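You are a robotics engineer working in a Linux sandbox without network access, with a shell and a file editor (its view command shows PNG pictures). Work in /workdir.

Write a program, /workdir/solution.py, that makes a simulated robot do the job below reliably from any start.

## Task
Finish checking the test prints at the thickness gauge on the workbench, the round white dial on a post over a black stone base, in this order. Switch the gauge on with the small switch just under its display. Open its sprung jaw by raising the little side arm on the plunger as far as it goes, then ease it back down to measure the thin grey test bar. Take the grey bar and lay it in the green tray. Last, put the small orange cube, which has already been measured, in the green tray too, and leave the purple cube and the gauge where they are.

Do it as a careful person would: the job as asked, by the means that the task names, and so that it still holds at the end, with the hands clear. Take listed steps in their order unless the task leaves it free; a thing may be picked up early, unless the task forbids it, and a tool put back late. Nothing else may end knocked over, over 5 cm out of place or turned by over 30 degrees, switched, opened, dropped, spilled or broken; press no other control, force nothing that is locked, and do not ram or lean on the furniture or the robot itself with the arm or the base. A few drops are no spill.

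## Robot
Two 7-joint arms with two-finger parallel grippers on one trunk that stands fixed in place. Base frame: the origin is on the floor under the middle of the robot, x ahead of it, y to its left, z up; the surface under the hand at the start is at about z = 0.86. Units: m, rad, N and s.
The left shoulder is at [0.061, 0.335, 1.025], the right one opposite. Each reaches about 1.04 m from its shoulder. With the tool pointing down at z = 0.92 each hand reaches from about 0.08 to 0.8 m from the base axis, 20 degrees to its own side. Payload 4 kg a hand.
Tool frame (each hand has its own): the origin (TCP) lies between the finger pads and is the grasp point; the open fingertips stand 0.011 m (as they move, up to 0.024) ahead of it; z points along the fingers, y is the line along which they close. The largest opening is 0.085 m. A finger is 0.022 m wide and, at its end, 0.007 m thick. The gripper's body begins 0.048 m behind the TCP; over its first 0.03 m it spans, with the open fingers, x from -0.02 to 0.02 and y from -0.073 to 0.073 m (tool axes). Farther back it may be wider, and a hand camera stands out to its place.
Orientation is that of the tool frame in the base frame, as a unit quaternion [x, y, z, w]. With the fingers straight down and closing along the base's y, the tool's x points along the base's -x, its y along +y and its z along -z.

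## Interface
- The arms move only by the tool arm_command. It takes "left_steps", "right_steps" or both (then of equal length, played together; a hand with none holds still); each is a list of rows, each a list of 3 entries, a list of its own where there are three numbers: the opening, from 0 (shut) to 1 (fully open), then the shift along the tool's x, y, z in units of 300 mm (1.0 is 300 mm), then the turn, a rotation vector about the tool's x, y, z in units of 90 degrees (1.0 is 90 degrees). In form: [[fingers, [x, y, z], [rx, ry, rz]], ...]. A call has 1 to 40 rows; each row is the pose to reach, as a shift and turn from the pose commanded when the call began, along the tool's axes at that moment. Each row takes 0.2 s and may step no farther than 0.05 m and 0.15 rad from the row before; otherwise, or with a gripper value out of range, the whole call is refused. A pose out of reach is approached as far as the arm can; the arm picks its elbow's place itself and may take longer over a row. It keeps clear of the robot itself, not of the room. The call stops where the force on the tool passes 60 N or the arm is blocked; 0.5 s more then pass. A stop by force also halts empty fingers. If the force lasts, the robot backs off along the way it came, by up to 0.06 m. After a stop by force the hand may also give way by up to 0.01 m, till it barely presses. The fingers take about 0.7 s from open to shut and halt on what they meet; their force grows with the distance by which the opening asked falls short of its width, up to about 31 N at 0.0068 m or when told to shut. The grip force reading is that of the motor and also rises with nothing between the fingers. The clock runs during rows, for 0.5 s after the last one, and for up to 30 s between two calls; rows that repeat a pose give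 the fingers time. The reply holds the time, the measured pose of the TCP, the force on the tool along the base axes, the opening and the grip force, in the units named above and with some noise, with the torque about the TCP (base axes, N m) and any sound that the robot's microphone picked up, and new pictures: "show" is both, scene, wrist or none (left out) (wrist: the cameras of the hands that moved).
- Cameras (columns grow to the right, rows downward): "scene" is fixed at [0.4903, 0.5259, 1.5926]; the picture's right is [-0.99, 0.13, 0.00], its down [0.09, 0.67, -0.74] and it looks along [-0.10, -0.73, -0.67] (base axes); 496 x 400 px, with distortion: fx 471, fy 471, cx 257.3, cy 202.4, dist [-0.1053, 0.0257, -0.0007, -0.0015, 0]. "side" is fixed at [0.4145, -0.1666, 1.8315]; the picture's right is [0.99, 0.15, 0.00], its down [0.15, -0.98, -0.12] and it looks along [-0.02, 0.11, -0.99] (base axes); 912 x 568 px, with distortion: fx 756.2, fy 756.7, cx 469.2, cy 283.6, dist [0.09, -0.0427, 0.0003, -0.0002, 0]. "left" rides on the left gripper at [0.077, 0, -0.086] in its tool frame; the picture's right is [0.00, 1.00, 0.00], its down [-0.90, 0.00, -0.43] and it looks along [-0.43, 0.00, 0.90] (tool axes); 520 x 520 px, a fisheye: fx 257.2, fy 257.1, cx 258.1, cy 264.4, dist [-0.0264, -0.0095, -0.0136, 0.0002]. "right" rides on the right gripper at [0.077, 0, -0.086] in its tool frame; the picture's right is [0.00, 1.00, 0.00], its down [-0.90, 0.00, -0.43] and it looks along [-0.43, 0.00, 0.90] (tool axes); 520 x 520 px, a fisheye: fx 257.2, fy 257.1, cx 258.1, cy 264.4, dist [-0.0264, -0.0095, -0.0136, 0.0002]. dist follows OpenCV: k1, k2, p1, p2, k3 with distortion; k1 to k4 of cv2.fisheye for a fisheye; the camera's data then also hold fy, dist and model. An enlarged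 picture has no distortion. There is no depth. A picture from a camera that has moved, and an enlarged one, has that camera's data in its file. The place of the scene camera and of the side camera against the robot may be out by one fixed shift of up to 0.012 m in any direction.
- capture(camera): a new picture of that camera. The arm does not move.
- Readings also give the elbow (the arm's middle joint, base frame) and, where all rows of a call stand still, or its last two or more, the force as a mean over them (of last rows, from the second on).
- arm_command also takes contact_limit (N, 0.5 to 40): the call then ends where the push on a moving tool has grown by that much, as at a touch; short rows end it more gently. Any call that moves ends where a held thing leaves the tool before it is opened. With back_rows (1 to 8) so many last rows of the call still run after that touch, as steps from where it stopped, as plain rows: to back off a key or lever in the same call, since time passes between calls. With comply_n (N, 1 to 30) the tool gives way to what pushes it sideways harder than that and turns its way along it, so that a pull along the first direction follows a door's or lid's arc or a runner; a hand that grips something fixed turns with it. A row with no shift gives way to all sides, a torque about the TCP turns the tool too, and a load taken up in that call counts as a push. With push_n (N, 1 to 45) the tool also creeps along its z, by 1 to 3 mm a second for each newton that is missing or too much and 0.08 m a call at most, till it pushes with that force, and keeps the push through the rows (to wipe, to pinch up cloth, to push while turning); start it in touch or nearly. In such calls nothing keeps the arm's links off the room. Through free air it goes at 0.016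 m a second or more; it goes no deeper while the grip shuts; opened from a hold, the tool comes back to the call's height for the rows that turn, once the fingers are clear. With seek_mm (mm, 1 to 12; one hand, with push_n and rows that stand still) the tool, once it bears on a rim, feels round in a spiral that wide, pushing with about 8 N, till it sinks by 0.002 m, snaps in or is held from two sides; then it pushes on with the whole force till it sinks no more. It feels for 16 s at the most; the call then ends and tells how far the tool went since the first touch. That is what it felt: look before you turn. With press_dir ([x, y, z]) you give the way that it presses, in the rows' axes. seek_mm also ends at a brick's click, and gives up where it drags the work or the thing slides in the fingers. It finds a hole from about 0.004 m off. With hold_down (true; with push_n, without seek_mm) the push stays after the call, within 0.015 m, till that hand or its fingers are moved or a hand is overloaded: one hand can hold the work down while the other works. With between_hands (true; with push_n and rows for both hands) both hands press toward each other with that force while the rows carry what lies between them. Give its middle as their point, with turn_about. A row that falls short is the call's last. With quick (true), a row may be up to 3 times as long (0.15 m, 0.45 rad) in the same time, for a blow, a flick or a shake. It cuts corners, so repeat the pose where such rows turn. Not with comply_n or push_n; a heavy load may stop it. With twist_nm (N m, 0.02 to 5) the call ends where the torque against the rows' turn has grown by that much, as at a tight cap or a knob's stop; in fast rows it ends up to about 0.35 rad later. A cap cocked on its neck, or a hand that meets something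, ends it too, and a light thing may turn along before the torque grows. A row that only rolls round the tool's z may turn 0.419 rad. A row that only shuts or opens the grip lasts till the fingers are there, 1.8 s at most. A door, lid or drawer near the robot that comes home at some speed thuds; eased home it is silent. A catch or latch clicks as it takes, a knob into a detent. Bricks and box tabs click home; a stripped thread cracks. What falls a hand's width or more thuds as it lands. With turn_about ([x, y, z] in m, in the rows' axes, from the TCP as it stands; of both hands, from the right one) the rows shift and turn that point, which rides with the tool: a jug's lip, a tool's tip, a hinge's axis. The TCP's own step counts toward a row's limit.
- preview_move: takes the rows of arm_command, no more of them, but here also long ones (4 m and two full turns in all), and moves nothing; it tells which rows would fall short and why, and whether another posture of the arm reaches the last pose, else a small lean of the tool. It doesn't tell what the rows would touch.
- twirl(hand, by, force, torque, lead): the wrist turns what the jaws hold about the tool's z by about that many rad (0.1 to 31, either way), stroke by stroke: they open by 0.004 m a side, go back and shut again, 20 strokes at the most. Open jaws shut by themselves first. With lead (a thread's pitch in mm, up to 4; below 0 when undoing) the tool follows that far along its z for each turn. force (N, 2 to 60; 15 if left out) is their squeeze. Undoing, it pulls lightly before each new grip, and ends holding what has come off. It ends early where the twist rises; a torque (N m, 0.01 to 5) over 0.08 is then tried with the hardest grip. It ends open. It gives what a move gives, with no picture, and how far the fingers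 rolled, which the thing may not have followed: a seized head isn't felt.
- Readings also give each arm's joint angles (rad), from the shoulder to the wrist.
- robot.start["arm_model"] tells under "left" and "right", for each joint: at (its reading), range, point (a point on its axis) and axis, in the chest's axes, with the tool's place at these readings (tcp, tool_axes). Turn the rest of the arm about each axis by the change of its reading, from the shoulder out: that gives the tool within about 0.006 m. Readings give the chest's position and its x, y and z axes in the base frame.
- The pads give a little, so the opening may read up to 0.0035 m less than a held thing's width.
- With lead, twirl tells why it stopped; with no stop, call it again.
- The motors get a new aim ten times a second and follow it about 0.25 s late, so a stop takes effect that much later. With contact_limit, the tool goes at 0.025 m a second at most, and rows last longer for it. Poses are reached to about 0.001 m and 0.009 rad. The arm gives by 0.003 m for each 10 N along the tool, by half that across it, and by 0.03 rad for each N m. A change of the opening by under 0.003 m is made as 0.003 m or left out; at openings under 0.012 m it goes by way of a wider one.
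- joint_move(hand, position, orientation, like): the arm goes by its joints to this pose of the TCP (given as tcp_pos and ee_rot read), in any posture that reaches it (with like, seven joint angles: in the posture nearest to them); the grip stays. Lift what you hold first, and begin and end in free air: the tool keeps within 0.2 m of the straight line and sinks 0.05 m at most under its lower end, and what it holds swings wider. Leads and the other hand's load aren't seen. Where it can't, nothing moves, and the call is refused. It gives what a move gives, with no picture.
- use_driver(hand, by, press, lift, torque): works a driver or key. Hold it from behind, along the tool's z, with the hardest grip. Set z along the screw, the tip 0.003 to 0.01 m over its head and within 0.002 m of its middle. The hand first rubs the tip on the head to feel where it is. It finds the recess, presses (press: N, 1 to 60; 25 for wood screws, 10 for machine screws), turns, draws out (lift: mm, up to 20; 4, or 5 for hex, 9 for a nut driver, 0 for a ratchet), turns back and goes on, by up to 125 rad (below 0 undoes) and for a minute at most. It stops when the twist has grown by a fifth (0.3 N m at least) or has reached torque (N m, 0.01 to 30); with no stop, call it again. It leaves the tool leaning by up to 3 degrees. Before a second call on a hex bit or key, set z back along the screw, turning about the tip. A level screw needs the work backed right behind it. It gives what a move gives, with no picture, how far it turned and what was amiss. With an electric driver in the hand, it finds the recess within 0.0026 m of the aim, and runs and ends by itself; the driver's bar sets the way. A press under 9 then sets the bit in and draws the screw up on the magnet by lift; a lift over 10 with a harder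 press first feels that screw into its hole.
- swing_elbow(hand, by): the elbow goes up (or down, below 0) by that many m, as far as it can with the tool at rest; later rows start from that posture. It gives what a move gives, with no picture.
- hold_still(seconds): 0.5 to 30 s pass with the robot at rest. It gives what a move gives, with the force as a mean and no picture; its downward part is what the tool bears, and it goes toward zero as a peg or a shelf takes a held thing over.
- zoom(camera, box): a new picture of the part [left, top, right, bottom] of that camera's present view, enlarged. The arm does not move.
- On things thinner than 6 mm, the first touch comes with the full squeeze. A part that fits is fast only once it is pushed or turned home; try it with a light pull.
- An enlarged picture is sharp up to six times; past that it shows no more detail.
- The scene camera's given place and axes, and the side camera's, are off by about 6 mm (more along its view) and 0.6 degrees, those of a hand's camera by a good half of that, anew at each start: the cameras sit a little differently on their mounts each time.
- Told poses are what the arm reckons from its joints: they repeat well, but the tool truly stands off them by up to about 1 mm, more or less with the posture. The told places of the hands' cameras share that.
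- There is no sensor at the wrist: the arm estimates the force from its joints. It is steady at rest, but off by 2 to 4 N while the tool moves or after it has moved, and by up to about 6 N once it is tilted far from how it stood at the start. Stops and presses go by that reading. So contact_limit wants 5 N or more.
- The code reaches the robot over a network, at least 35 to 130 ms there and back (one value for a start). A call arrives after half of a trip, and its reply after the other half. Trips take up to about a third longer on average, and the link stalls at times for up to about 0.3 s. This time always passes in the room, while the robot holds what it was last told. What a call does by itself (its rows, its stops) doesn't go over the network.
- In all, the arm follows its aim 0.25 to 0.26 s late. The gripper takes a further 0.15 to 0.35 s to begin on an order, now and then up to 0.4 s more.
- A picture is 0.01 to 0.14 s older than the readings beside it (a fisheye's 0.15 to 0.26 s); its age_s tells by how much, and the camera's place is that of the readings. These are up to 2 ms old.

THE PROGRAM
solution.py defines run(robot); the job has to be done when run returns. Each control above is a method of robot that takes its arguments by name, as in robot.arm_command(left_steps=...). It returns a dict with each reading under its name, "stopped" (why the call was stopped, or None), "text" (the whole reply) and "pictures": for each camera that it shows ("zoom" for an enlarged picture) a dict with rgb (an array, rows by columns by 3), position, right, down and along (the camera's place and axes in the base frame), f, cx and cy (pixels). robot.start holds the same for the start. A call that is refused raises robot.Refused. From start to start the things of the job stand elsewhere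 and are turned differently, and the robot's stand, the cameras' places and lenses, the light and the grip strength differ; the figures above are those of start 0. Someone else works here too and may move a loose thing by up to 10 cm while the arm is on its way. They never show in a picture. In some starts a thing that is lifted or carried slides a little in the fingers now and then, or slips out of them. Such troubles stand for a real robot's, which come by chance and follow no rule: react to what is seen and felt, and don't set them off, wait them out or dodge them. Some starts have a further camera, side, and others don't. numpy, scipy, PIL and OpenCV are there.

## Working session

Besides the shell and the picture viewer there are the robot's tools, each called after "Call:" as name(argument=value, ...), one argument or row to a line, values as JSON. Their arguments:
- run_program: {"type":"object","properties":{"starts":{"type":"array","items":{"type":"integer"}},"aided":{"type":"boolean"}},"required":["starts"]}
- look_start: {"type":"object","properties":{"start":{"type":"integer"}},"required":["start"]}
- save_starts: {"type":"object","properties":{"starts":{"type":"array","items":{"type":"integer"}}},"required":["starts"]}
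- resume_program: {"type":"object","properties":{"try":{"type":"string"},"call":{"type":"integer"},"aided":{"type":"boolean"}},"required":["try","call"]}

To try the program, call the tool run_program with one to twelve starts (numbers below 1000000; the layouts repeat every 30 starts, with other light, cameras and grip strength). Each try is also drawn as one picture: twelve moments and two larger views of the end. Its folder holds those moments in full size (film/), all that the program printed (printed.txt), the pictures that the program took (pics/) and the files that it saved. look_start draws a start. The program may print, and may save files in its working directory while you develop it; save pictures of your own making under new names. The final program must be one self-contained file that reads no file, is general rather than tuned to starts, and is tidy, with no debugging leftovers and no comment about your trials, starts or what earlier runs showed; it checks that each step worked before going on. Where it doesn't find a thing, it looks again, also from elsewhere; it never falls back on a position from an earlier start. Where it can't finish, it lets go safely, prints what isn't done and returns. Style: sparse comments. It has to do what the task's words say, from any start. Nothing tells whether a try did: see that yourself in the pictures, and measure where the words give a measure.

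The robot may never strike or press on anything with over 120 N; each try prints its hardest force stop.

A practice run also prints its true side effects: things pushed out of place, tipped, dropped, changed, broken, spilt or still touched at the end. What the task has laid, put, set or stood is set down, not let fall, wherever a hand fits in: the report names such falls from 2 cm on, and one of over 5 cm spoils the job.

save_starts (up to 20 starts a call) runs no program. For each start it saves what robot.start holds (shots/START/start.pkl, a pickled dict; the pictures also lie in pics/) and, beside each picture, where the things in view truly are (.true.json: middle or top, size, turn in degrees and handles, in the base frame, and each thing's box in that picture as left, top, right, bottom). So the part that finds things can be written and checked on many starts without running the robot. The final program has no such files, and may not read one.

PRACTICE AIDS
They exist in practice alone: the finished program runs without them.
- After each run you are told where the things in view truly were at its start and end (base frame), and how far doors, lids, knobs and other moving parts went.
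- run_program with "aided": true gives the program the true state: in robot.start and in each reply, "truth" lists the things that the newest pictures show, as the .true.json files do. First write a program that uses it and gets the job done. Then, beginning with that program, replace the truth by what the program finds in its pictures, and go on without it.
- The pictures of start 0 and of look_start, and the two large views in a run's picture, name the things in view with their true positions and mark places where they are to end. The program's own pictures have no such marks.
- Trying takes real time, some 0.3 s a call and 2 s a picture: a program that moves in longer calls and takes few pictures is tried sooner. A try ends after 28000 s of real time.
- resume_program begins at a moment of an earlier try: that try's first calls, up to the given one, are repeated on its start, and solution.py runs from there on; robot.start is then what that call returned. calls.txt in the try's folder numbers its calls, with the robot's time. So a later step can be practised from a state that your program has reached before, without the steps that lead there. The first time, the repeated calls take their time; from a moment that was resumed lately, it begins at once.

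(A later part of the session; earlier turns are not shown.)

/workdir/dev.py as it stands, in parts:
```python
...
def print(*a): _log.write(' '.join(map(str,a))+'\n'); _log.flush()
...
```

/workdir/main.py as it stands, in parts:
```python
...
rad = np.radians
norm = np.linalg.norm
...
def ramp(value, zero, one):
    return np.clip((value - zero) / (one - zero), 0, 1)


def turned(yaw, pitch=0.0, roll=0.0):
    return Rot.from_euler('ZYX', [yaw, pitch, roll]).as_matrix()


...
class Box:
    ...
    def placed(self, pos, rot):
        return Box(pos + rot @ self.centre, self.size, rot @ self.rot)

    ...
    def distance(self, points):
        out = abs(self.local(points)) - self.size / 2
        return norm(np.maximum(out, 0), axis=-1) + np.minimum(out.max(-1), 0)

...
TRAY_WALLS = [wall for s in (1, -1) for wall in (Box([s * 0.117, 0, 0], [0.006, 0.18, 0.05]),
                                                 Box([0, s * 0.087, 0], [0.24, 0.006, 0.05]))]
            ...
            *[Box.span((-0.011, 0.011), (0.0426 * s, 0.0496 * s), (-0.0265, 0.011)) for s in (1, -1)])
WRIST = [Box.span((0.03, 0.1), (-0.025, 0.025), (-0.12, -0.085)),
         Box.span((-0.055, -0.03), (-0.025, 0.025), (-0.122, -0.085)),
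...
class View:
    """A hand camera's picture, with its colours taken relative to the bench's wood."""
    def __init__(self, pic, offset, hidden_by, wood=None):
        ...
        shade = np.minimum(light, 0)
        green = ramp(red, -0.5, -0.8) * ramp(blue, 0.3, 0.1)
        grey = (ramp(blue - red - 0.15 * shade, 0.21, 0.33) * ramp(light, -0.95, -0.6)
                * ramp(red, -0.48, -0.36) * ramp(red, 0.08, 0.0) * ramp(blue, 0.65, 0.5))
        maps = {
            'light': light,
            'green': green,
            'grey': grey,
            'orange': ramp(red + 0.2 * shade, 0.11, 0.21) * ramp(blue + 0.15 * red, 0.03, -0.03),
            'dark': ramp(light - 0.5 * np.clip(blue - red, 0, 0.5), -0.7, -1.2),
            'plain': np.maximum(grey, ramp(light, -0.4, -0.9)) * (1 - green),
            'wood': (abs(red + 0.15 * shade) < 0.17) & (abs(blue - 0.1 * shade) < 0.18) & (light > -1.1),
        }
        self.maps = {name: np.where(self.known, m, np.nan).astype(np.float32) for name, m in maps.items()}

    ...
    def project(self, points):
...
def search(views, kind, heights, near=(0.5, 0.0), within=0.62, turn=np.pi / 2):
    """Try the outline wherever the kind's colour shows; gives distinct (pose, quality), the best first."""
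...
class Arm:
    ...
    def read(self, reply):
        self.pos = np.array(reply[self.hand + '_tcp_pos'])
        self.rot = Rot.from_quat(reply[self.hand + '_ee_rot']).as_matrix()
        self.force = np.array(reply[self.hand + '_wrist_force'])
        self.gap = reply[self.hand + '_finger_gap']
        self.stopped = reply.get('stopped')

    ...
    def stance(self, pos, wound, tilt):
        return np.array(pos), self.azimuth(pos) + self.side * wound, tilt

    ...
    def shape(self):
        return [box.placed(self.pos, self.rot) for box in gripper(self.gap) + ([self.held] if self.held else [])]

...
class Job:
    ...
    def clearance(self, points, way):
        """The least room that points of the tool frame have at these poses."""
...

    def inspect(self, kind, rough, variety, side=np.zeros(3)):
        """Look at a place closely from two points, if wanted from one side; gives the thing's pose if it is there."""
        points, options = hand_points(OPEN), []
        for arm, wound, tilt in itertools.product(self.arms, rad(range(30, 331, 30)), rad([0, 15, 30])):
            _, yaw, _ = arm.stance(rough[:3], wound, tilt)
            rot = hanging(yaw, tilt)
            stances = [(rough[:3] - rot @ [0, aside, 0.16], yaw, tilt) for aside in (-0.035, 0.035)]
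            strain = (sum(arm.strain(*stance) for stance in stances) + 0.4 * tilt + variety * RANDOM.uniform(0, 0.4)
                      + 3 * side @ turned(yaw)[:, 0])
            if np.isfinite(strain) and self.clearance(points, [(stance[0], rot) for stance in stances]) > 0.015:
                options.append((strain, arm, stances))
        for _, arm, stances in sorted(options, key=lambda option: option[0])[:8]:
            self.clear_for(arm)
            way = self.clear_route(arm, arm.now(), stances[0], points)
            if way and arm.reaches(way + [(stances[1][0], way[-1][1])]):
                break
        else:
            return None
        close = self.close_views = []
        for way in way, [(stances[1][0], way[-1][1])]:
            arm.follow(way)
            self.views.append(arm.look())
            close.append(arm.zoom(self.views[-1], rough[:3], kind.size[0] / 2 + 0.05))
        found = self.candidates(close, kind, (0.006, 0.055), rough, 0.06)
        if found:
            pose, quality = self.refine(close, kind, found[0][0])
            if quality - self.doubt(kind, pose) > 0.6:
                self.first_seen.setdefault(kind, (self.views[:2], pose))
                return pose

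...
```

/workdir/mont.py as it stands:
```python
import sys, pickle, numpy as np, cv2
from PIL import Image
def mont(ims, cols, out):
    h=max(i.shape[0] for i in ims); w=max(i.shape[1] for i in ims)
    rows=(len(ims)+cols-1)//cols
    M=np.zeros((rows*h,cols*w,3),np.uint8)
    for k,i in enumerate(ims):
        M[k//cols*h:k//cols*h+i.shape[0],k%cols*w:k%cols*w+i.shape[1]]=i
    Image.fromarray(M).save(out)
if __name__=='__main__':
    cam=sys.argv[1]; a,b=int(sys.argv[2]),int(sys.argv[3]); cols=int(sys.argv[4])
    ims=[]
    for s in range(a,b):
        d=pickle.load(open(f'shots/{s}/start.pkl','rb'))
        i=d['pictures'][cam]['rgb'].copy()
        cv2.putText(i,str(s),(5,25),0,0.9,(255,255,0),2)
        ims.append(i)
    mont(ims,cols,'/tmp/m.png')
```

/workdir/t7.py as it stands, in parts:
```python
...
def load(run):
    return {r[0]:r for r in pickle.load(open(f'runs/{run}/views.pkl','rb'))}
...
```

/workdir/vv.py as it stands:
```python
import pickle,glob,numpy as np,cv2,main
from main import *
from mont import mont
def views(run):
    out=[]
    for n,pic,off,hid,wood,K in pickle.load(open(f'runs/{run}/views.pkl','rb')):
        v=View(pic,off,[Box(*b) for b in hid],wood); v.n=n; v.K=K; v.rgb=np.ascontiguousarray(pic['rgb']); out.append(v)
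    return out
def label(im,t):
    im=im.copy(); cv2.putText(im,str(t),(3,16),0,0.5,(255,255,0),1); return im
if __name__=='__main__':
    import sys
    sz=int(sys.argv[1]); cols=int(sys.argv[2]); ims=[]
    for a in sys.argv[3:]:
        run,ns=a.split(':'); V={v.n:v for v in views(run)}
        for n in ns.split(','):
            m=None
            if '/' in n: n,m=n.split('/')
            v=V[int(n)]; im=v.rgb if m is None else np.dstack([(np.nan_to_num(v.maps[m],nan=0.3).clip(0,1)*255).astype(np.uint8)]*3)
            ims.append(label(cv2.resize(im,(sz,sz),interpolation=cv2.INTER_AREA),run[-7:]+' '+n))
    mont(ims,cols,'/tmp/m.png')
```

View /tmp/m.png

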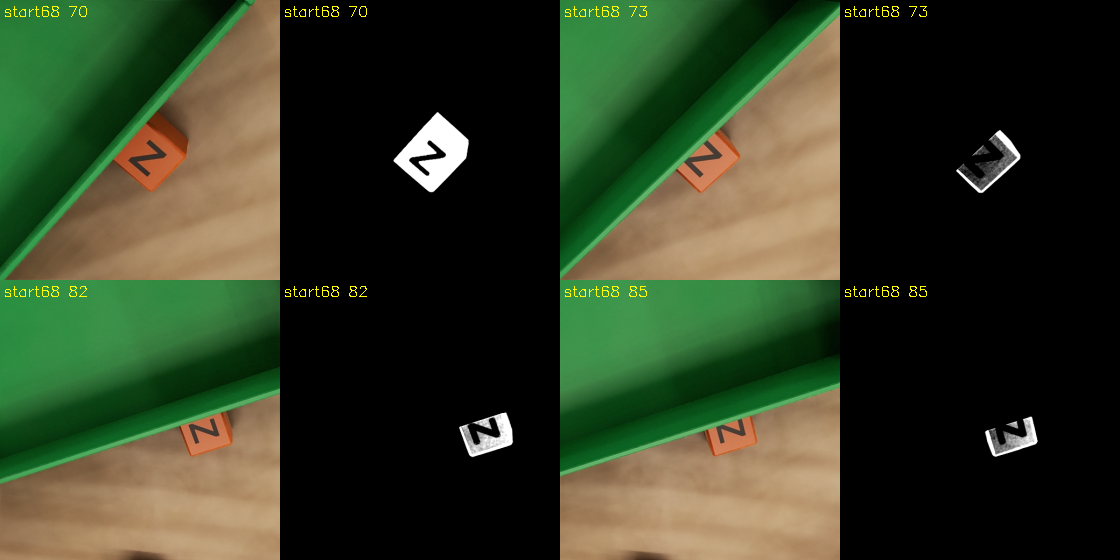

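```bash
cd /workdir; cat > t8.py <<'E'
import numpy as np,cv2
from vv import *
np.set_printoptions(suppress=True,precision=2,linewidth=200)
def tone(v):
    rgb=cv2.GaussianBlur(np.asarray(v.rgb,np.float32),(0,0),0.7)+6
    return np.log(np.dstack([rgb[...,0]/rgb[...,1],rgb[...,2]/rgb[...,1],rgb.mean(2)]))-v.wood
import glob
rows=[]
for run in ['024_start68']+[r[5:] for r in sorted(glob.glob('runs/022_*')+glob.glob('runs/016_*')+glob.glob('runs/015_*'))]:
    out=[]
    for v in views(run):
        if v.lens is not None or 'orange' not in v.K: continue
        k=v.K['orange']; c=np.array(k['centre']); R=turned(rad(k['yaw']))
        pts=c+np.array([[a,b,0.0125] for a in(-.008,.008) for b in(-.008,0,.008)])@R.T
        px=v.project(pts).astype(int)
        if (px<0).any() or (px>=v.shape[0]).any() or norm(c-v.eye)>0.33: continue
        t=tone(v)[px[:,1],px[:,0]]; t=t[np.argsort(-t[:,0])[1]]
        if t[0]>0.1: out.append(t)
    if out:
        out=np.array(out); w=out[np.argmax(out[:,1]+0.15*out[:,0])]; print(run,len(out),'worst',w,round(w[1]+0.15*w[0],2),'min red',out[:,0].min().round(2))
v={v.n:v for v in views('019_start53')}[85]; h=v.shape[0]; print('red switch',tone(v)[int(215/300*h),int(100/300*h)])
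E
python3 t8.py
```

```text
024_start68 8 worst [ 0.23 -0.03  0.16] 0.01 min red 0.23
015_start41 3 worst [ 0.26 -0.09  0.22] -0.05 min red 0.26
015_start50 3 worst [ 0.46 -0.32  0.03] -0.25 min red 0.46
015_start51 5 worst [ 0.32 -0.06  0.25] -0.01 min red 0.28
015_start55 3 worst [ 0.45 -0.33  0.2 ] -0.26 min red 0.45
015_start56 3 worst [ 0.29 -0.17  0.11] -0.12 min red 0.29
015_start57 3 worst [ 0.47 -0.23  0.1 ] -0.16 min red 0.47
015_start59 5 worst [ 0.22 -0.13  0.23] -0.1 min red 0.22
016_start0 7 worst [ 0.57 -0.49  0.03] -0.41 min red 0.51
016_start1 20 worst [ 0.3  -0.06  0.2 ] -0.02 min red 0.25
016_start22 3 worst [ 0.63 -0.73 -0.05] -0.63 min red 0.63
016_start28 3 worst [ 0.4  -0.45 -0.08] -0.39 min red 0.4
016_start5 3 worst [ 0.4  -0.55 -0.01] -0.49 min red 0.4
016_start53 8 worst [ 0.23 -0.08  0.41] -0.04 min red 0.23
022_start62 3 worst [ 0.22 -0.14  0.1 ] -0.11 min red 0.22
022_start63 3 worst [ 0.24 -0.11  0.17] -0.07 min red 0.22
022_start64 3 worst [ 0.28 -0.13  0.29] -0.08 min red 0.28
022_start66 3 worst [ 0.27 -0.09  0.27] -0.05 min red 0.27
022_start67 3 worst [ 0.41 -0.25  0.01] -0.19 min red 0.4
022_start68 3 worst [ 0.4  -0.48  0.14] -0.42 min red 0.4
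022_start69 3 worst [ 0.51 -0.6   0.27] -0.52 min red 0.51
022_start75 3 worst [ 0.52 -0.49  0.25] -0.41 min red 0.52
022_start77 56 worst [ 0.31 -0.06  0.08] -0.01 min red 0.27
022_start84 3 worst [ 0.32 -0.21  0.41] -0.16 min red 0.32
red switch [ 0.52  0.23 -0.06]
```

```bash
cd /workdir; cp main.py main_v5.py; python3 - <<'E'
s=open('main.py').read()
def rep(a,b):
    global s
    assert s.count(a)==1,(s.count(a),a)
    s=s.replace(a,b)
rep("ramp(blue + 0.15 * red, 0.03, -0.03)","ramp(blue + 0.15 * red, 0.12, 0.05)")
rep('''            if np.isfinite(strain) and self.clearance(points, [(stance[0], rot) for stance in stances]) > 0.015:
                options.append((strain, arm, stances))
''','''            poses = [(stance[0], rot) for stance in stances]
            if np.isfinite(strain) and self.clearance(points, poses) > 0.015:
                options.append((strain + self.obstruction(rough[:3], poses), arm, stances))
''')
rep('''    def inspect(self, kind, rough''','''    def obstruction(self, point, poses):
        """A cost for the tray's walls standing between a point and the hand's camera at these poses."""
        walls = [wall.placed(self.tray[:3], turned(self.tray[3])) for wall in TRAY_WALLS]
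        sight = np.vstack([np.linspace(point, pos + rot @ CAMERA, 60) for pos, rot in poses])
        return 50 * max(0.014 - min(wall.distance(sight).min() for wall in walls), 0)

    def inspect(self, kind, rough''')
rep('''WRIST = [''','''CAMERA = np.array([0.077, 0, -0.086])
WRIST = [''')
open('main.py','w').write(s)
E
cat > t9.py <<'E'
import sys,re,importlib,pickle,numpy as np
M=importlib.import_module(sys.argv[1])
for run in sys.argv[2:]:
    byn={r[0]:r for r in pickle.load(open(f'{run}/views.pkl','rb'))}
    log=open(f'{run}/log.txt').read()
    ns=[int(n) for n in re.findall(r'\[(\d+)\] search orange',log)]
    if len(ns)<2: continue
    mk=lambda r:M.View(r[1],r[2],[M.Box(*b) for b in r[3]],r[4])
    n=ns[0]; c=np.array(byn[ns[1]][5]['orange']['centre'])
    f=M.search([mk(byn[n-1]),mk(byn[n])],M.CUBE,(0.0125,0.0125))
    d=[np.linalg.norm(p[:2]-c[:2])<0.02 for p,q in f]
    g=M.search([mk(byn[ns[1]-3]),mk(byn[ns[1]])],M.CUBE,(0.006,0.055),c,0.06)
    print(run[5:],'true %.2f false %.2f close %.2f'%(max([q for (p,q),k in zip(f,d) if k]+[0]),max([q for (p,q),k in zip(f,d) if not k]+[0]),g[0][1]))
E
R="runs/015_* runs/016_* runs/022_*"; (python3 t9.py main $R > /tmp/a.txt & python3 t9.py main_v5 $R > /tmp/b.txt; wait); paste /tmp/a.txt <(cut -d' ' -f2- /tmp/b.txt)
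```

```text
015_start41 true 0.66 false 0.48 close 1.00	true 0.66 false 0.45 close 1.00
015_start50 true 0.81 false 0.46 close 1.00	true 0.81 false 0.42 close 1.00
015_start51 true 0.88 false 0.51 close 0.96	true 0.89 false 0.47 close 0.98
015_start55 true 0.87 false 0.46 close 1.00	true 0.87 false 0.42 close 1.00
015_start56 true 0.92 false 0.46 close 0.99	true 0.92 false 0.44 close 0.97
015_start57 true 0.78 false 0.48 close 0.91	true 0.78 false 0.47 close 0.99
015_start59 true 0.92 false 0.47 close 1.00	true 0.92 false 0.46 close 1.00
016_start0 true 0.69 false 0.46 close 0.99	true 0.69 false 0.43 close 0.99
016_start1 true 0.71 false 0.46 close 0.99	true 0.71 false 0.41 close 0.99
016_start22 true 0.85 false 0.50 close 1.00	true 0.85 false 0.48 close 1.00
016_start28 true 0.78 false 0.45 close 0.98	true 0.77 false 0.43 close 1.00
016_start5 true 0.65 false 0.41 close 0.98	true 0.65 false 0.39 close 0.99
016_start53 true 0.91 false 0.45 close 0.99	true 0.91 false 0.44 close 0.97
022_start62 true 0.65 false 0.46 close 1.00	true 0.64 false 0.44 close 0.99
022_start63 true 0.84 false 0.51 close 0.98	true 0.84 false 0.49 close 0.98
022_start64 true 0.74 false 0.48 close 0.99	true 0.75 false 0.44 close 0.99
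022_start66 true 0.84 false 0.45 close 0.98	true 0.84 false 0.46 close 0.99
022_start67 true 0.85 false 0.43 close 1.00	true 0.85 false 0.43 close 1.00
022_start68 true 0.79 false 0.46 close 1.00	true 0.79 false 0.46 close 0.99
022_start69 true 0.89 false 0.45 close 0.99	true 0.89 false 0.45 close 0.99
022_start75 true 0.81 false 0.46 close 0.99	true 0.81 false 0.45 close 0.99
022_start77 true 0.91 false 0.45 close 0.99	true 0.91 false 0.42 close 1.00
022_start84 true 0.73 false 0.43 close 1.00	true 0.73 false 0.40 close 0.95
```

```bash
cd /workdir && python3 -c "import main" && awk 'length>120' main.py; wc -l main.py && cat main.py | sed -n 1,540p
```

```text
1053 main.py
"""Switch the thickness gauge on, work its plunger, then lay the grey bar and the orange cube in the green tray."""
import itertools

import cv2
import numpy as np
from scipy.spatial.transform import Rotation as Rot

BENCH = 0.86
UP = np.array([0.0, 0.0, 1.0])
OPEN = 0.085
RANDOM = np.random.default_rng(0)
rad = np.radians
norm = np.linalg.norm


class Setback(Exception):
    """A step did not work."""


# ---------------------------------------------------------------- geometry

def ramp(value, zero, one):
    return np.clip((value - zero) / (one - zero), 0, 1)


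def turned(yaw, pitch=0.0, roll=0.0):
    return Rot.from_euler('ZYX', [yaw, pitch, roll]).as_matrix()


def hanging(yaw, tilt=0.0):
    """Fingers down and leaning forward by tilt, camera on the near side."""
    return turned(yaw, np.pi - tilt)


def level(yaw, dip):
    """Fingers forward and dipping a little, camera on top."""
    return Rot.from_euler('ZYZ', [yaw, np.pi / 2 + dip, np.pi]).as_matrix()


def densely(start, way, step, angle):
    poses = []
    for (p0, r0), (p1, r1) in zip([start] + way, way):
        turn = Rot.from_matrix(r0.T @ r1).as_rotvec()
        count = int(max(norm(p1 - p0) / step, norm(turn) / angle)) + 1
        poses += [(p0 + (p1 - p0) * s, r0 @ Rot.from_rotvec(turn * s).as_matrix())
                  for s in np.arange(1, count + 1) / count]
    return poses


class Box:
    def __init__(self, centre, size, rot=np.eye(3)):
        self.centre, self.size, self.rot = np.array(centre, float), np.array(size, float), rot

    @classmethod
    def span(cls, x, y, z):
        ends = np.array([x, y, z])
        return cls(ends.mean(1), abs(ends[:, 1] - ends[:, 0]))

    def placed(self, pos, rot):
        return Box(pos + rot @ self.centre, self.size, rot @ self.rot)

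    def local(self, points):
        return (points - self.centre) @ self.rot

    def extent(self, direction):
        return abs(direction @ self.rot) @ self.size / 2

    def normals(self):
        return [*self.rot.T, *-self.rot.T]

    def over(self, point):
        return (abs(self.local(point)) < self.size / 2)[:2].all()

    def distance(self, points):
        out = abs(self.local(points)) - self.size / 2
        return norm(np.maximum(out, 0), axis=-1) + np.minimum(out.max(-1), 0)

    def blocks(self, eye, rays, margin):
        start, way = self.local(eye), rays @ self.rot + 1e-9
        half = self.size / 2 + margin
        a, b = (-half - start) / way, (half - start) / way
        return np.maximum(np.minimum(a, b).max(-1), 0) < np.maximum(a, b).min(-1)

    def skin(self):
        step = 0.008 if self.size.min() < 0.03 else 0.018
        grid = np.array(list(itertools.product(*[np.linspace(-1, 1, int(s / step) + 2) for s in self.size])))
        return self.centre + (grid[abs(grid).max(1) == 1] * self.size / 2) @ self.rot.T


# ---------------------------------------------------------------- shapes

class Kind:
    """A thing to look for: boxes of one colour. Its pose is (x, y, z, yaw, pitch, roll).

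    In deep shade only the face on top shows the colour; tops holds that face for each way the thing may lie.
    """

    def __init__(self, name, colour, *parts, tops=()):
        self.name, self.colour, self.parts, self.size, self.tops = name, colour, parts, parts[0].size, tops
        self.rolls = np.arange(len(tops) or 1) * np.pi / 2

    def at(self, pose):
        return self.parts[0].placed(pose[:3], turned(*pose[3:]))


BAR = Kind('grey bar', 'grey', Box([0, 0, 0], [0.1, 0.024, 0.012]),
           tops=[Box([0, 0, 0.006], [0.1, 0.024, 0.0001]), Box([0, 0.012, 0], [0.1, 0.0001, 0.012])])
CUBE = Kind('orange cube', 'orange', Box([0, 0, 0], [0.025] * 3), tops=[Box([0, 0, 0.0125], [0.025, 0.025, 0.0001])])
TRAY = Kind('green tray', 'green', Box([0, 0, 0], [0.24, 0.18, 0.05]))
TRAY_FLOOR = BENCH + 0.003
TRAY_WALLS = [wall for s in (1, -1) for wall in (Box([s * 0.117, 0, 0], [0.006, 0.18, 0.05]),
                                                 Box([0, s * 0.087, 0], [0.24, 0.006, 0.05]))]

# The gauge's frame has its origin on the bench under the plunger; the dial faces -x.
STONE = Box.span((-0.055, 0.104), (-0.059, 0.059), (0, 0.035))
DISPLAY = Box.span((-0.0165, -0.015), (-0.0245, 0.0245), (0.189, 0.2068))
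GAUGE = Kind('thickness gauge', 'dark', STONE, DISPLAY)
SIDE_ARM_REST, SIDE_ARM_TOP = 0.102, 0.1375
GAUGE_SOLIDS = [
    Box.span((-0.055, 0.105), (-0.06, 0.06), (0, 0.025)),  # the stone, low enough to let fingertips near its top
    Box.span((-0.007, 0.007), (-0.007, 0.007), (0.035, 0.155)),  # plunger
    Box.span((-0.005, 0.005), (-0.07, 0), (0.088, 0.112)),  # side arm
    Box.span((-0.017, 0.016), (-0.034, 0.034), (0.152, 0.22)),  # dial
    Box.span((-0.042, -0.015), (-0.009, 0.009), (0.165, 0.187)),  # switch
    Box.span((0.016, 0.1), (-0.015, 0.015), (0.035, 0.24)),  # post
    Box.span((-0.045, 0.3), (0.13, 0.9), (0, 0.5)),  # the equipment on either side
    Box.span((-0.045, 0.3), (-0.9, -0.13), (0, 0.5)),
    Box.span((-0.7, 0.3), (-0.9, -0.445), (0, 1)),  # the wall at the bench's end
]

PADS = Kind('finger pads', 'plain',
            *[Box.span((-0.011, 0.011), (0.0426 * s, 0.0496 * s), (-0.0265, 0.011)) for s in (1, -1)])
CAMERA = np.array([0.077, 0, -0.086])
WRIST = [Box.span((0.03, 0.1), (-0.025, 0.025), (-0.12, -0.085)),
         Box.span((-0.055, -0.03), (-0.025, 0.025), (-0.122, -0.085)),
         Box.span((-0.045, 0.077), (-0.045, 0.045), (-0.165, -0.144)),
         Box.span((-0.04, 0.04), (-0.04, 0.04), (-0.33, -0.2))]


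def fingertip(gap):
    return 0.024 - 0.013 * (gap / OPEN) ** 2


def gripper(gap):
    tip, pad = fingertip(gap), gap / 2
    boxes = [Box.span((-0.034, 0.034), (-0.04, 0.04), (-0.2, -0.063))]
    for s in (1, -1):
        boxes += [Box.span((-0.011, 0.011), (s * pad, s * (pad + 0.008)), (tip - 0.036, tip)),
                  Box.span((-0.013, 0.013), (s * pad, s * (pad + 0.015)), (tip - 0.04, tip - 0.012)),
                  Box.span((-0.018, 0.018), (s * max(pad - 0.008, 0), s * (pad + 0.027)), (-0.06, tip - 0.04)),
                  Box.span((-0.02, 0.02), (s * 0.025, s * (0.062 + gap / 8)), (-0.1, -0.048))]
    return boxes


def hand_points(gap, *held):
    return np.vstack([box.skin() for box in gripper(gap) + WRIST + list(held)])


# ---------------------------------------------------------------- seeing

# The twelve edges of a box: the axis along each, and the normals of the two faces that meet in it.
EDGES = list(itertools.product(range(3), (-1, 1), (-1, 1)))
EDGE_WAY = np.array([np.eye(3)[k] for k, _, _ in EDGES])
EDGE_FACES = np.array([[s * np.eye(3)[k - 2], t * np.eye(3)[k - 1]] for k, s, t in EDGES])


class View:
    """A hand camera's picture, with its colours taken relative to the bench's wood."""

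    def __init__(self, pic, offset, hidden_by, wood=None):
        self.eye = np.array(pic['position']) + offset
        self.axes = np.array([pic['right'], pic['down'], pic['along']])
        self.focal = np.array([pic['f'], pic.get('fy', pic['f'])])
        self.middle = np.array([pic['cx'], pic['cy']])
        self.lens = pic['dist'] if pic.get('model') == 'fisheye' else None
        rows, cols = self.shape = pic['rgb'].shape[:2]
        grid = np.dstack(np.meshgrid(np.arange(1.5, cols, 4), np.arange(1.5, rows, 4)))
        self.rays = self.ray(grid)
        self.known = ~self.covered(hidden_by, 0.003)
        if self.lens is not None:
            self.known &= self.full(norm(grid - self.middle, axis=2) < 0.485 * rows)
        rgb = cv2.GaussianBlur(np.asarray(pic['rgb'], np.float32), (0, 0), 0.7) + 6
        tone = np.log(np.dstack([rgb[..., 0] / rgb[..., 1], rgb[..., 2] / rgb[..., 1], rgb.mean(2)]))
        self.wood = self.wood_tone(tone) if wood is None else wood
        red, blue, light = (tone - self.wood).transpose(2, 0, 1)
        shade = np.minimum(light, 0)
        green = ramp(red, -0.5, -0.8) * ramp(blue, 0.3, 0.1)
        grey = (ramp(blue - red - 0.15 * shade, 0.21, 0.33) * ramp(light, -0.95, -0.6)
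                * ramp(red, -0.48, -0.36) * ramp(red, 0.08, 0.0) * ramp(blue, 0.65, 0.5))
        maps = {
            'light': light,
            'green': green,
            'grey': grey,
            'orange': ramp(red + 0.2 * shade, 0.11, 0.21) * ramp(blue + 0.15 * red, 0.12, 0.05),
            'dark': ramp(light - 0.5 * np.clip(blue - red, 0, 0.5), -0.7, -1.2),
            'plain': np.maximum(grey, ramp(light, -0.4, -0.9)) * (1 - green),
            'wood': (abs(red + 0.15 * shade) < 0.17) & (abs(blue - 0.1 * shade) < 0.18) & (light > -1.1),
        }
        self.maps = {name: np.where(self.known, m, np.nan).astype(np.float32) for name, m in maps.items()}

    def wood_tone(self, tone):
        ground = self.on_plane(self.rays, BENCH)
        bench = self.full((abs(ground[..., 0] - 0.5) < 0.3) & (abs(ground[..., 1]) < 0.6)) & self.known
        woody = bench & (abs(tone[..., 0] - 0.26) < 0.24) & (abs(tone[..., 1] + 0.37) < 0.27) & (tone[..., 2] > 3.7)
        return np.median(tone[woody if woody.sum() > 500 else self.known], axis=0)

    def bend(self, angle):
        return angle * np.polyval([*self.lens[::-1], 1], angle ** 2)

    def project(self, points):
        cam = (points - self.eye) @ self.axes.T
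        if self.lens is None:
            flat = cam[..., :2] / np.maximum(cam[..., 2:], 1e-6)
        else:
            off = norm(cam[..., :2], axis=-1, keepdims=True) + 1e-9
            flat = cam[..., :2] / off * self.bend(np.minimum(np.arctan2(off, cam[..., 2:]), 1.3))
        return flat * self.focal + self.middle

    def ray(self, pixels):
        flat = (pixels - self.middle) / self.focal
        if self.lens is not None:
            off = norm(flat, axis=-1, keepdims=True) + 1e-9
            angles = np.linspace(0, 1.3, 80)
            flat = flat / off * np.tan(np.interp(off, self.bend(angles), angles))
        return np.concatenate([flat, np.ones_like(flat[..., :1])], -1) @ self.axes

    def on_plane(self, rays, z):
        return self.eye + rays * (z - self.eye[2]) / np.minimum(rays[..., 2:], -1e-6)

    def full(self, coarse):
        return cv2.resize(coarse.astype(np.float32), self.shape[::-1]) > 0.5

    def covered(self, boxes, margin):
        mask = np.zeros(self.rays.shape[:2], bool)
        for box in boxes:
            mask |= box.blocks(self.eye, self.rays, margin)
        return self.full(mask)

    def sample(self, name, points):
        pixels = self.project(points).astype(np.float32)
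        values = cv2.remap(self.maps[name], pixels.reshape(-1, pixels.shape[-2], 2), None, cv2.INTER_LINEAR,
                           borderValue=np.nan)
        return values.reshape(pixels.shape[:-1])

    def outline(self, colour, size, centres, rots, reach):
        """For each pose of a box: the share of its outline where the colour ends, and the share that is in sight."""
        half = size / 2
        eye = np.einsum('nij,ni->nj', rots, self.eye - centres)
        facing = np.einsum('nk,efk->nef', eye, EDGE_FACES) > abs(EDGE_FACES) @ half
        pose, edge = np.nonzero(facing[..., 0] != facing[..., 1])
        middle, way = EDGE_FACES.sum(1)[edge] * half, EDGE_WAY[edge] * half
        normal = np.cross(way, middle - eye[pose])
        length = norm(normal, axis=1)
        normal *= (np.sign((normal * middle).sum(1)) / length)[:, None]
        middle, way, normal = (np.einsum('nij,nj->ni', rots[pose], v)[:, None] for v in (middle, way, normal))
        points = centres[pose][:, None] + middle + way * np.linspace(-0.9, 0.9, 10)[:, None]
        blur = 2.6 * norm(eye, axis=1)[pose, None, None] / self.focal[0]
        offset = normal * np.maximum(reach, blur) * np.tile([0.4, 1.0], 5)[:, None]
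        step = self.sample(colour, points - offset) - self.sample(colour, points + offset)
        total = np.bincount(pose, length, len(centres)) + 1e-12
        return [np.bincount(pose, length * part.mean(1), len(centres)) / total
                for part in (np.nan_to_num(step), np.isfinite(step))]

    def face(self, cube, towards):
        """A straightened picture of the cube's face on that side, or None if it is out of sight."""
        normal, across, _ = sorted(cube.normals(), key=lambda one: -one @ towards)[:3]
        sight = self.eye - cube.centre - normal * cube.size[0] / 2
        if normal @ sight > 0.2 * norm(sight):
            u, v = np.meshgrid(*[np.linspace(-1, 1, 26)] * 2)
            points = normal + u[..., None] * across + v[..., None] * np.cross(normal, across)
            return np.nan_to_num(self.sample('light', cube.centre + points * cube.size[0] / 2))

    def mark_free(self, tray, known_things):
        """Map how far each pixel is from anything that stands on the bench or lies in the tray."""
        free = (self.maps['wood'] > 0.5) | (self.maps['green'] > 0.3) & self.covered([tray], 0.004)
        free |= self.covered(known_things, 0.004) & self.known
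        free = cv2.morphologyEx(free.astype(np.uint8), cv2.MORPH_CLOSE, np.ones((3, 3), np.uint8))
        self.maps['room'] = cv2.distanceTransform(free, cv2.DIST_L2, 5)

    def room(self, points):
        return np.nan_to_num(self.sample('room', points)) * norm(points - self.eye, axis=1) / self.focal[0]


def match(views, kind, poses, reach):
    if len(poses) > 4000:
        return np.hstack([match(views, kind, some, reach) for some in np.array_split(poses, 2)])
    rots = Rot.from_euler('ZYX', poses[:, 3:]).as_matrix()

    def score(parts):
        return np.mean([view.outline(kind.colour, part.size, poses[:, :3] + rots @ part.centre, rots, reach)
                        for view in views for part in parts], axis=0)

    tops = [score([top]) * (rots[:, 2] @ top.centre > 0.7 * norm(top.centre)) for top in kind.tops]
    return np.max([score(kind.parts), *tops], axis=0)


def fit(views, kind, pose, spread, finest=0.001, tries=1500):
    """Search round a pose, ever more narrowly, for the outline that fits best; gives the pose and its quality."""
    spread = np.array(spread, float)
    poses = pose + spread * RANDOM.uniform(-1, 1, (tries, 6))
    for reach in np.geomspace(max(min(kind.size[1] / 3, spread[0]), finest), finest, 16):
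        best = poses[np.argsort(-match(views, kind, poses, reach)[0])[:16]]
        spread = spread * 0.76
        moves = spread * RANDOM.normal(size=(160, 6)) * RANDOM.uniform(0.05, 0.5, (160, 1))
        poses = np.vstack([best, np.repeat(best, 10, 0) + moves])
    fits, seen = match(views, kind, best[:1], max(finest, 0.0025, kind.size[1] / 30))[:, 0]
    return best[0], float(fits / max(seen, 0.4))


def alike(face, mark):
    return max(cv2.matchTemplate(face, np.rot90(mark[4:-4, 4:-4], k).copy(), cv2.TM_CCOEFF_NORMED).max()
               for k in range(4)) > 0.75


def search(views, kind, heights, near=(0.5, 0.0), within=0.62, turn=np.pi / 2):
    """Try the outline wherever the kind's colour shows; gives distinct (pose, quality), the best first."""
    points = [np.empty((0, 3))]
    for view in views:
        rows, cols = np.nonzero(view.maps[kind.colour] > 0.6)
        if len(rows):
            pick = RANDOM.integers(len(rows), size=60000)
            points.append(view.on_plane(view.ray(np.c_[cols[pick], rows[pick]]),
                                        BENCH + RANDOM.uniform(*heights, (len(pick), 1))))
    points = np.vstack(points)
    points = points[(norm(points[:, :2] - near[:2], axis=1) < within) & (abs(points[:, 0] - 0.52) < 0.38)]
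    points = RANDOM.permutation(points)[:12000]
    if not len(points):
        return []
    poses = np.c_[points - kind.parts[0].centre, RANDOM.uniform(-turn, turn, len(points)), np.zeros(len(points)),
                  RANDOM.choice(kind.rolls, len(points))]
    reach = min(kind.size[1] / 4, 0.015)
    poses = poses[np.argsort(-match(views, kind, poses, reach)[0])]
    loose = float(heights[1] > heights[0])
    spread = [2 * reach, 2 * reach, 0.012 * loose, 0.3, 0.4 * loose, 0.3 * loose]
    found = []
    while len(poses) and len(found) < 5:
        found.append(fit(views, kind, poses[0], spread, 0.003, 300))
        poses = poses[norm(poses[:, :2] - poses[0, :2], axis=1) > 0.02 + 0.3 * kind.size[0]]
    return sorted(found, key=lambda one: -one[1])


# ---------------------------------------------------------------- the arms

HANGING_JOINTS = [0.5, 0, 0, 1.5, 0.2, 1.5, 2.5]
LEVEL_JOINTS = [0.5, 0.1, 0, 2.2, -0.2, -0.7, 0.2]


class Arm:
    """One arm. A stance is (position, yaw, tilt) of the hanging hand; a way is a list of (position, rotation)."""

    def __init__(self, robot, hand):
        self.robot, self.hand = robot, hand
        self.side = 1 if hand == 'left' else -1
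        self.shoulder = np.array([0.061, 0.335 * self.side, 1.025])
        self.grip, self.held = 1.0, None
        self.mount, self.mount_quality = np.zeros(3), 0.42
        self.read(robot.start)

    def read(self, reply):
        self.pos = np.array(reply[self.hand + '_tcp_pos'])
        self.rot = Rot.from_quat(reply[self.hand + '_ee_rot']).as_matrix()
        self.force = np.array(reply[self.hand + '_wrist_force'])
        self.gap = reply[self.hand + '_finger_gap']
        self.stopped = reply.get('stopped')

    def row(self, pos, rot):
        turn = Rot.from_matrix(self.rot.T @ rot).as_rotvec()
        return [self.grip, (self.rot.T @ (pos - self.pos) / 0.3).tolist(), (turn / (np.pi / 2)).tolist()]

    def command(self, rows, **limits):
        self.read(self.robot.arm_command(**{self.hand + '_steps': rows}, **limits))
        if self.held is not None and self.gap < 0.006:
            self.held = None
            raise Setback('it slipped out of the fingers')

    def attempt(self, way, step=0.035, rest=0, **limits):
        """Follow a way; tells whether the hand got to its end."""
        poses = densely((self.pos, self.rot), way, step, 0.12) + way[-1:] * rest
        while poses:
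            rows = []
            while poses and len(rows) < 40 and Rot.from_matrix(self.rot.T @ poses[0][1]).magnitude() < 2.8:
                rows.append(self.row(*poses.pop(0)))
            if not rows:
                return False
            self.command(rows, **limits)
            if self.stopped:
                return False
        pos, rot = way[-1]
        return norm(self.pos - pos) < 0.008 and Rot.from_matrix(self.rot.T @ rot).magnitude() < 0.08

    def follow(self, way, **how):
        if not self.attempt(way, **how):
            raise Setback(f'the {self.hand} hand did not get through ({self.stopped or "out of reach"})')

    def shift(self, by, **how):
        return self.attempt([(self.pos + by, self.rot)], **how)

    def fingers(self, gap):
        self.grip, self.held = min(gap / OPEN, 1.0), None
        self.command([[self.grip, [0, 0, 0], [0, 0, 0]]] * 3)

    def repose(self, pos, rot, like):
        """Go to a pose by the joints; tells whether there was a way."""
        try:
            self.read(self.robot.joint_move(hand=self.hand, position=pos.tolist(), like=like,
                                            orientation=Rot.from_matrix(rot).as_quat().tolist()))
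        except self.robot.Refused:
            return False
        return norm(self.pos - pos) < 0.01

    def reaches(self, way):
        rows = [self.row(*pose) for pose in way]
        return len(rows) <= 40 and 'every row' in self.robot.preview_move(**{self.hand + '_steps': rows})['text']

    def azimuth(self, pos):
        return np.arctan2(pos[1] - self.shoulder[1], pos[0] - self.shoulder[0])

    def wound(self, pos, yaw):
        """The hand's turn outward from the line of the arm; the last joint can't carry it across that line."""
        return (self.side * (yaw - self.azimuth(pos)) + 0.1) % (2 * np.pi) - 0.1

    def stance(self, pos, wound, tilt):
        return np.array(pos), self.azimuth(pos) + self.side * wound, tilt

    def hangs(self):
        return self.rot[2, 2] < -0.5

    def now(self):
        return self.pos, np.arctan2(-self.rot[0, 1], self.rot[1, 1]), np.arctan2(-self.rot[2, 0], -self.rot[2, 2])

    def strain(self, pos, yaw, tilt):
        """How awkward a stance is for this arm; infinite where it can't be taken."""
        wrist = pos - 0.31 * hanging(yaw, tilt)[:, 2] - self.shoulder
        wound = self.wound(pos, yaw)
        if not (0.3 < norm(wrist) < 0.72 and wrist[0] > 0.08 and rad(15) < wound < rad(340)):
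            return np.inf
        return (0.3 * ramp(norm(wrist), 0.62, 0.72) + 0.3 * ramp(norm(wrist[:2]), 0.25, 0.1)
                + 0.2 * ramp(wound, rad(28), rad(15)) + 0.05 * wound)

    def route(self, start, goal, lag=1.0):
        """The way between two stances; with lag above 1 the turn comes before the travel, below 1 after it."""
        (p0, yaw0, tilt0), (p1, yaw1, tilt1) = start, goal
        w0, w1 = self.wound(p0, yaw0), self.wound(p1, yaw1)
        count = int(max(abs(w1 - w0) / 0.6, norm(p1 - p0) / 0.12)) + 1
        stances = [self.stance(p0 + (p1 - p0) * s ** lag, w0 + (w1 - w0) * s, tilt0 + (tilt1 - tilt0) * s)
                   for s in np.arange(1, count + 1) / count]
        return [(pos, hanging(yaw, tilt)) for pos, yaw, tilt in stances]

    def shape(self):
        return [box.placed(self.pos, self.rot) for box in gripper(self.gap) + ([self.held] if self.held else [])]

    def look(self):
        return View(self.robot.capture(camera=self.hand)['pictures'][self.hand], self.rot @ self.mount, self.shape())

    def zoom(self, view, point, radius, hidden_by=None):
        half = int(np.clip(radius / norm(point - view.eye) * view.focal[0], 44, 150))
        u, v = (int(c) for c in np.clip(view.project(point), half, np.array(view.shape[::-1]) - half - 1))
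        pic = self.robot.zoom(camera=self.hand, box=[u - half, v - half, u + half, v + half])['pictures']['zoom']
        return View(pic, self.rot @ self.mount, self.shape() if hidden_by is None else hidden_by, view.wood)

    def calibrate(self):
        """Find how the camera sits on its mount from where it sees the open finger pads."""
        view = self.zoom(self.look(), self.pos, 0.06, hidden_by=[])
        true = np.r_[self.pos, Rot.from_matrix(self.rot).as_euler('ZYX')]
        seen, quality = fit([view], PADS, true, [0.016, 0.016, 0.016, 0, 0, 0], 0.0008, 3000)
        if quality > self.mount_quality:
            self.mount, self.mount_quality = self.mount + (true - seen)[:3] @ self.rot, quality
        return self.mount_quality > 0.5


# ---------------------------------------------------------------- the job

class Grasp:
    """A way to hold a thing, in a frame that has x along the thing and z up from it.

    With a tumble it is laid down with its x raised by that angle, so that it settles on another face.
    """

    def __init__(self, thing, axis, along, lean, tumble):
        self.yaw, self.slope = np.arctan2(axis[1], axis[0]), np.arcsin(axis[2])
        self.along, self.lean, self.tumble = along, lean, tumble
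        frame = turned(self.yaw, -self.slope)
        self.width, self.depth = 2 * thing.extent(frame[:, 1]), thing.extent(frame[:, 2])
        self.opening, self.on_edge = self.width + 0.018, self.width < 0.018
        sticks_out = 0.014 if self.on_edge else 0.002
        sink = (self.depth - sticks_out - 0.011 * abs(np.sin(lean))) / np.cos(lean)
        self.offset = np.array([along, 0, 0]) + (sink - fingertip(self.width)) * hanging(0, lean)[:, 2]
        self.stance = thing.centre + frame @ self.offset, self.yaw, self.slope + lean
        self.pos, self.rot = self.stance[0], hanging(*self.stance[1:])
        self.held = thing.placed(-self.pos @ self.rot, self.rot.T)

    def back(self, distance):
        return (self.pos - distance * self.rot[:, 2], *self.stance[1:])

    def laid(self, spot, yaw):
        height = self.depth * (np.cos(self.tumble) + abs(np.sin(self.tumble)))
        return spot + turned(yaw, -self.tumble) @ self.offset + height * UP, yaw, self.lean + self.tumble


class Job:
    LOOKOUTS = [((0.36, 0.18, 1.22), 15), ((0.44, 0.3, 1.2), 10), ((0.47, 0.14, 1.16), 5)]
    PARKED = (0.26, 0.37, 1.22)
    GAUGE_LOOKOUTS = [(0.48, -0.07, 1.13), (0.52, 0.03, 1.15), (0.54, -0.16, 1.15)]
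    HOVER, CARRY = 0.07, 0.08

    def __init__(self, robot):
        self.left, self.right = self.arms = Arm(robot, 'left'), Arm(robot, 'right')
        self.gauge = self.tray = self.reading = self.top_mark = None
        self.views, self.close_views, self.first_seen = [], [], {}

    # ---- moving about

    def at_gauge(self, x, y, z):
        return np.r_[self.gauge[:2], BENCH] + turned(self.gauge[3]) @ [x, y, z]

    def from_gauge(self, points):
        return (points - self.at_gauge(0, 0, 0)) @ turned(self.gauge[3])

    def clearance(self, points, way):
        """The least room that points of the tool frame have at these poses."""
        points = np.vstack([pos + points @ rot.T for pos, rot in way])
        solids = [box.placed(self.at_gauge(0, 0, 0), turned(self.gauge[3])) for box in GAUGE_SOLIDS]
        solids += [wall.placed(self.tray[:3], turned(self.tray[3])) for wall in TRAY_WALLS]
        room = min(points[:, 2].min() - BENCH + 0.012, *(box.distance(points).min() for box in solids))
        low = points[points[:, 2] < BENCH + 0.036][:30000]
        if len(low):
            room = min(room, np.max([view.room(low) for view in self.views], axis=0).min())
        return room

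    def mark_free(self, *things):
        for view in self.views:
            view.mark_free(TRAY.at(self.tray), [GAUGE.at(self.gauge), *things])

    def clear_route(self, arm, start, goal, points):
        for lag in (1, 3, 0.35):
            way = arm.route(start, goal, lag)
            if self.clearance(points, densely((start[0], hanging(*start[1:])), way, 0.03, 0.25)) > 0.005:
                return way

    def withdraw(self, arm, pos, tilt):
```

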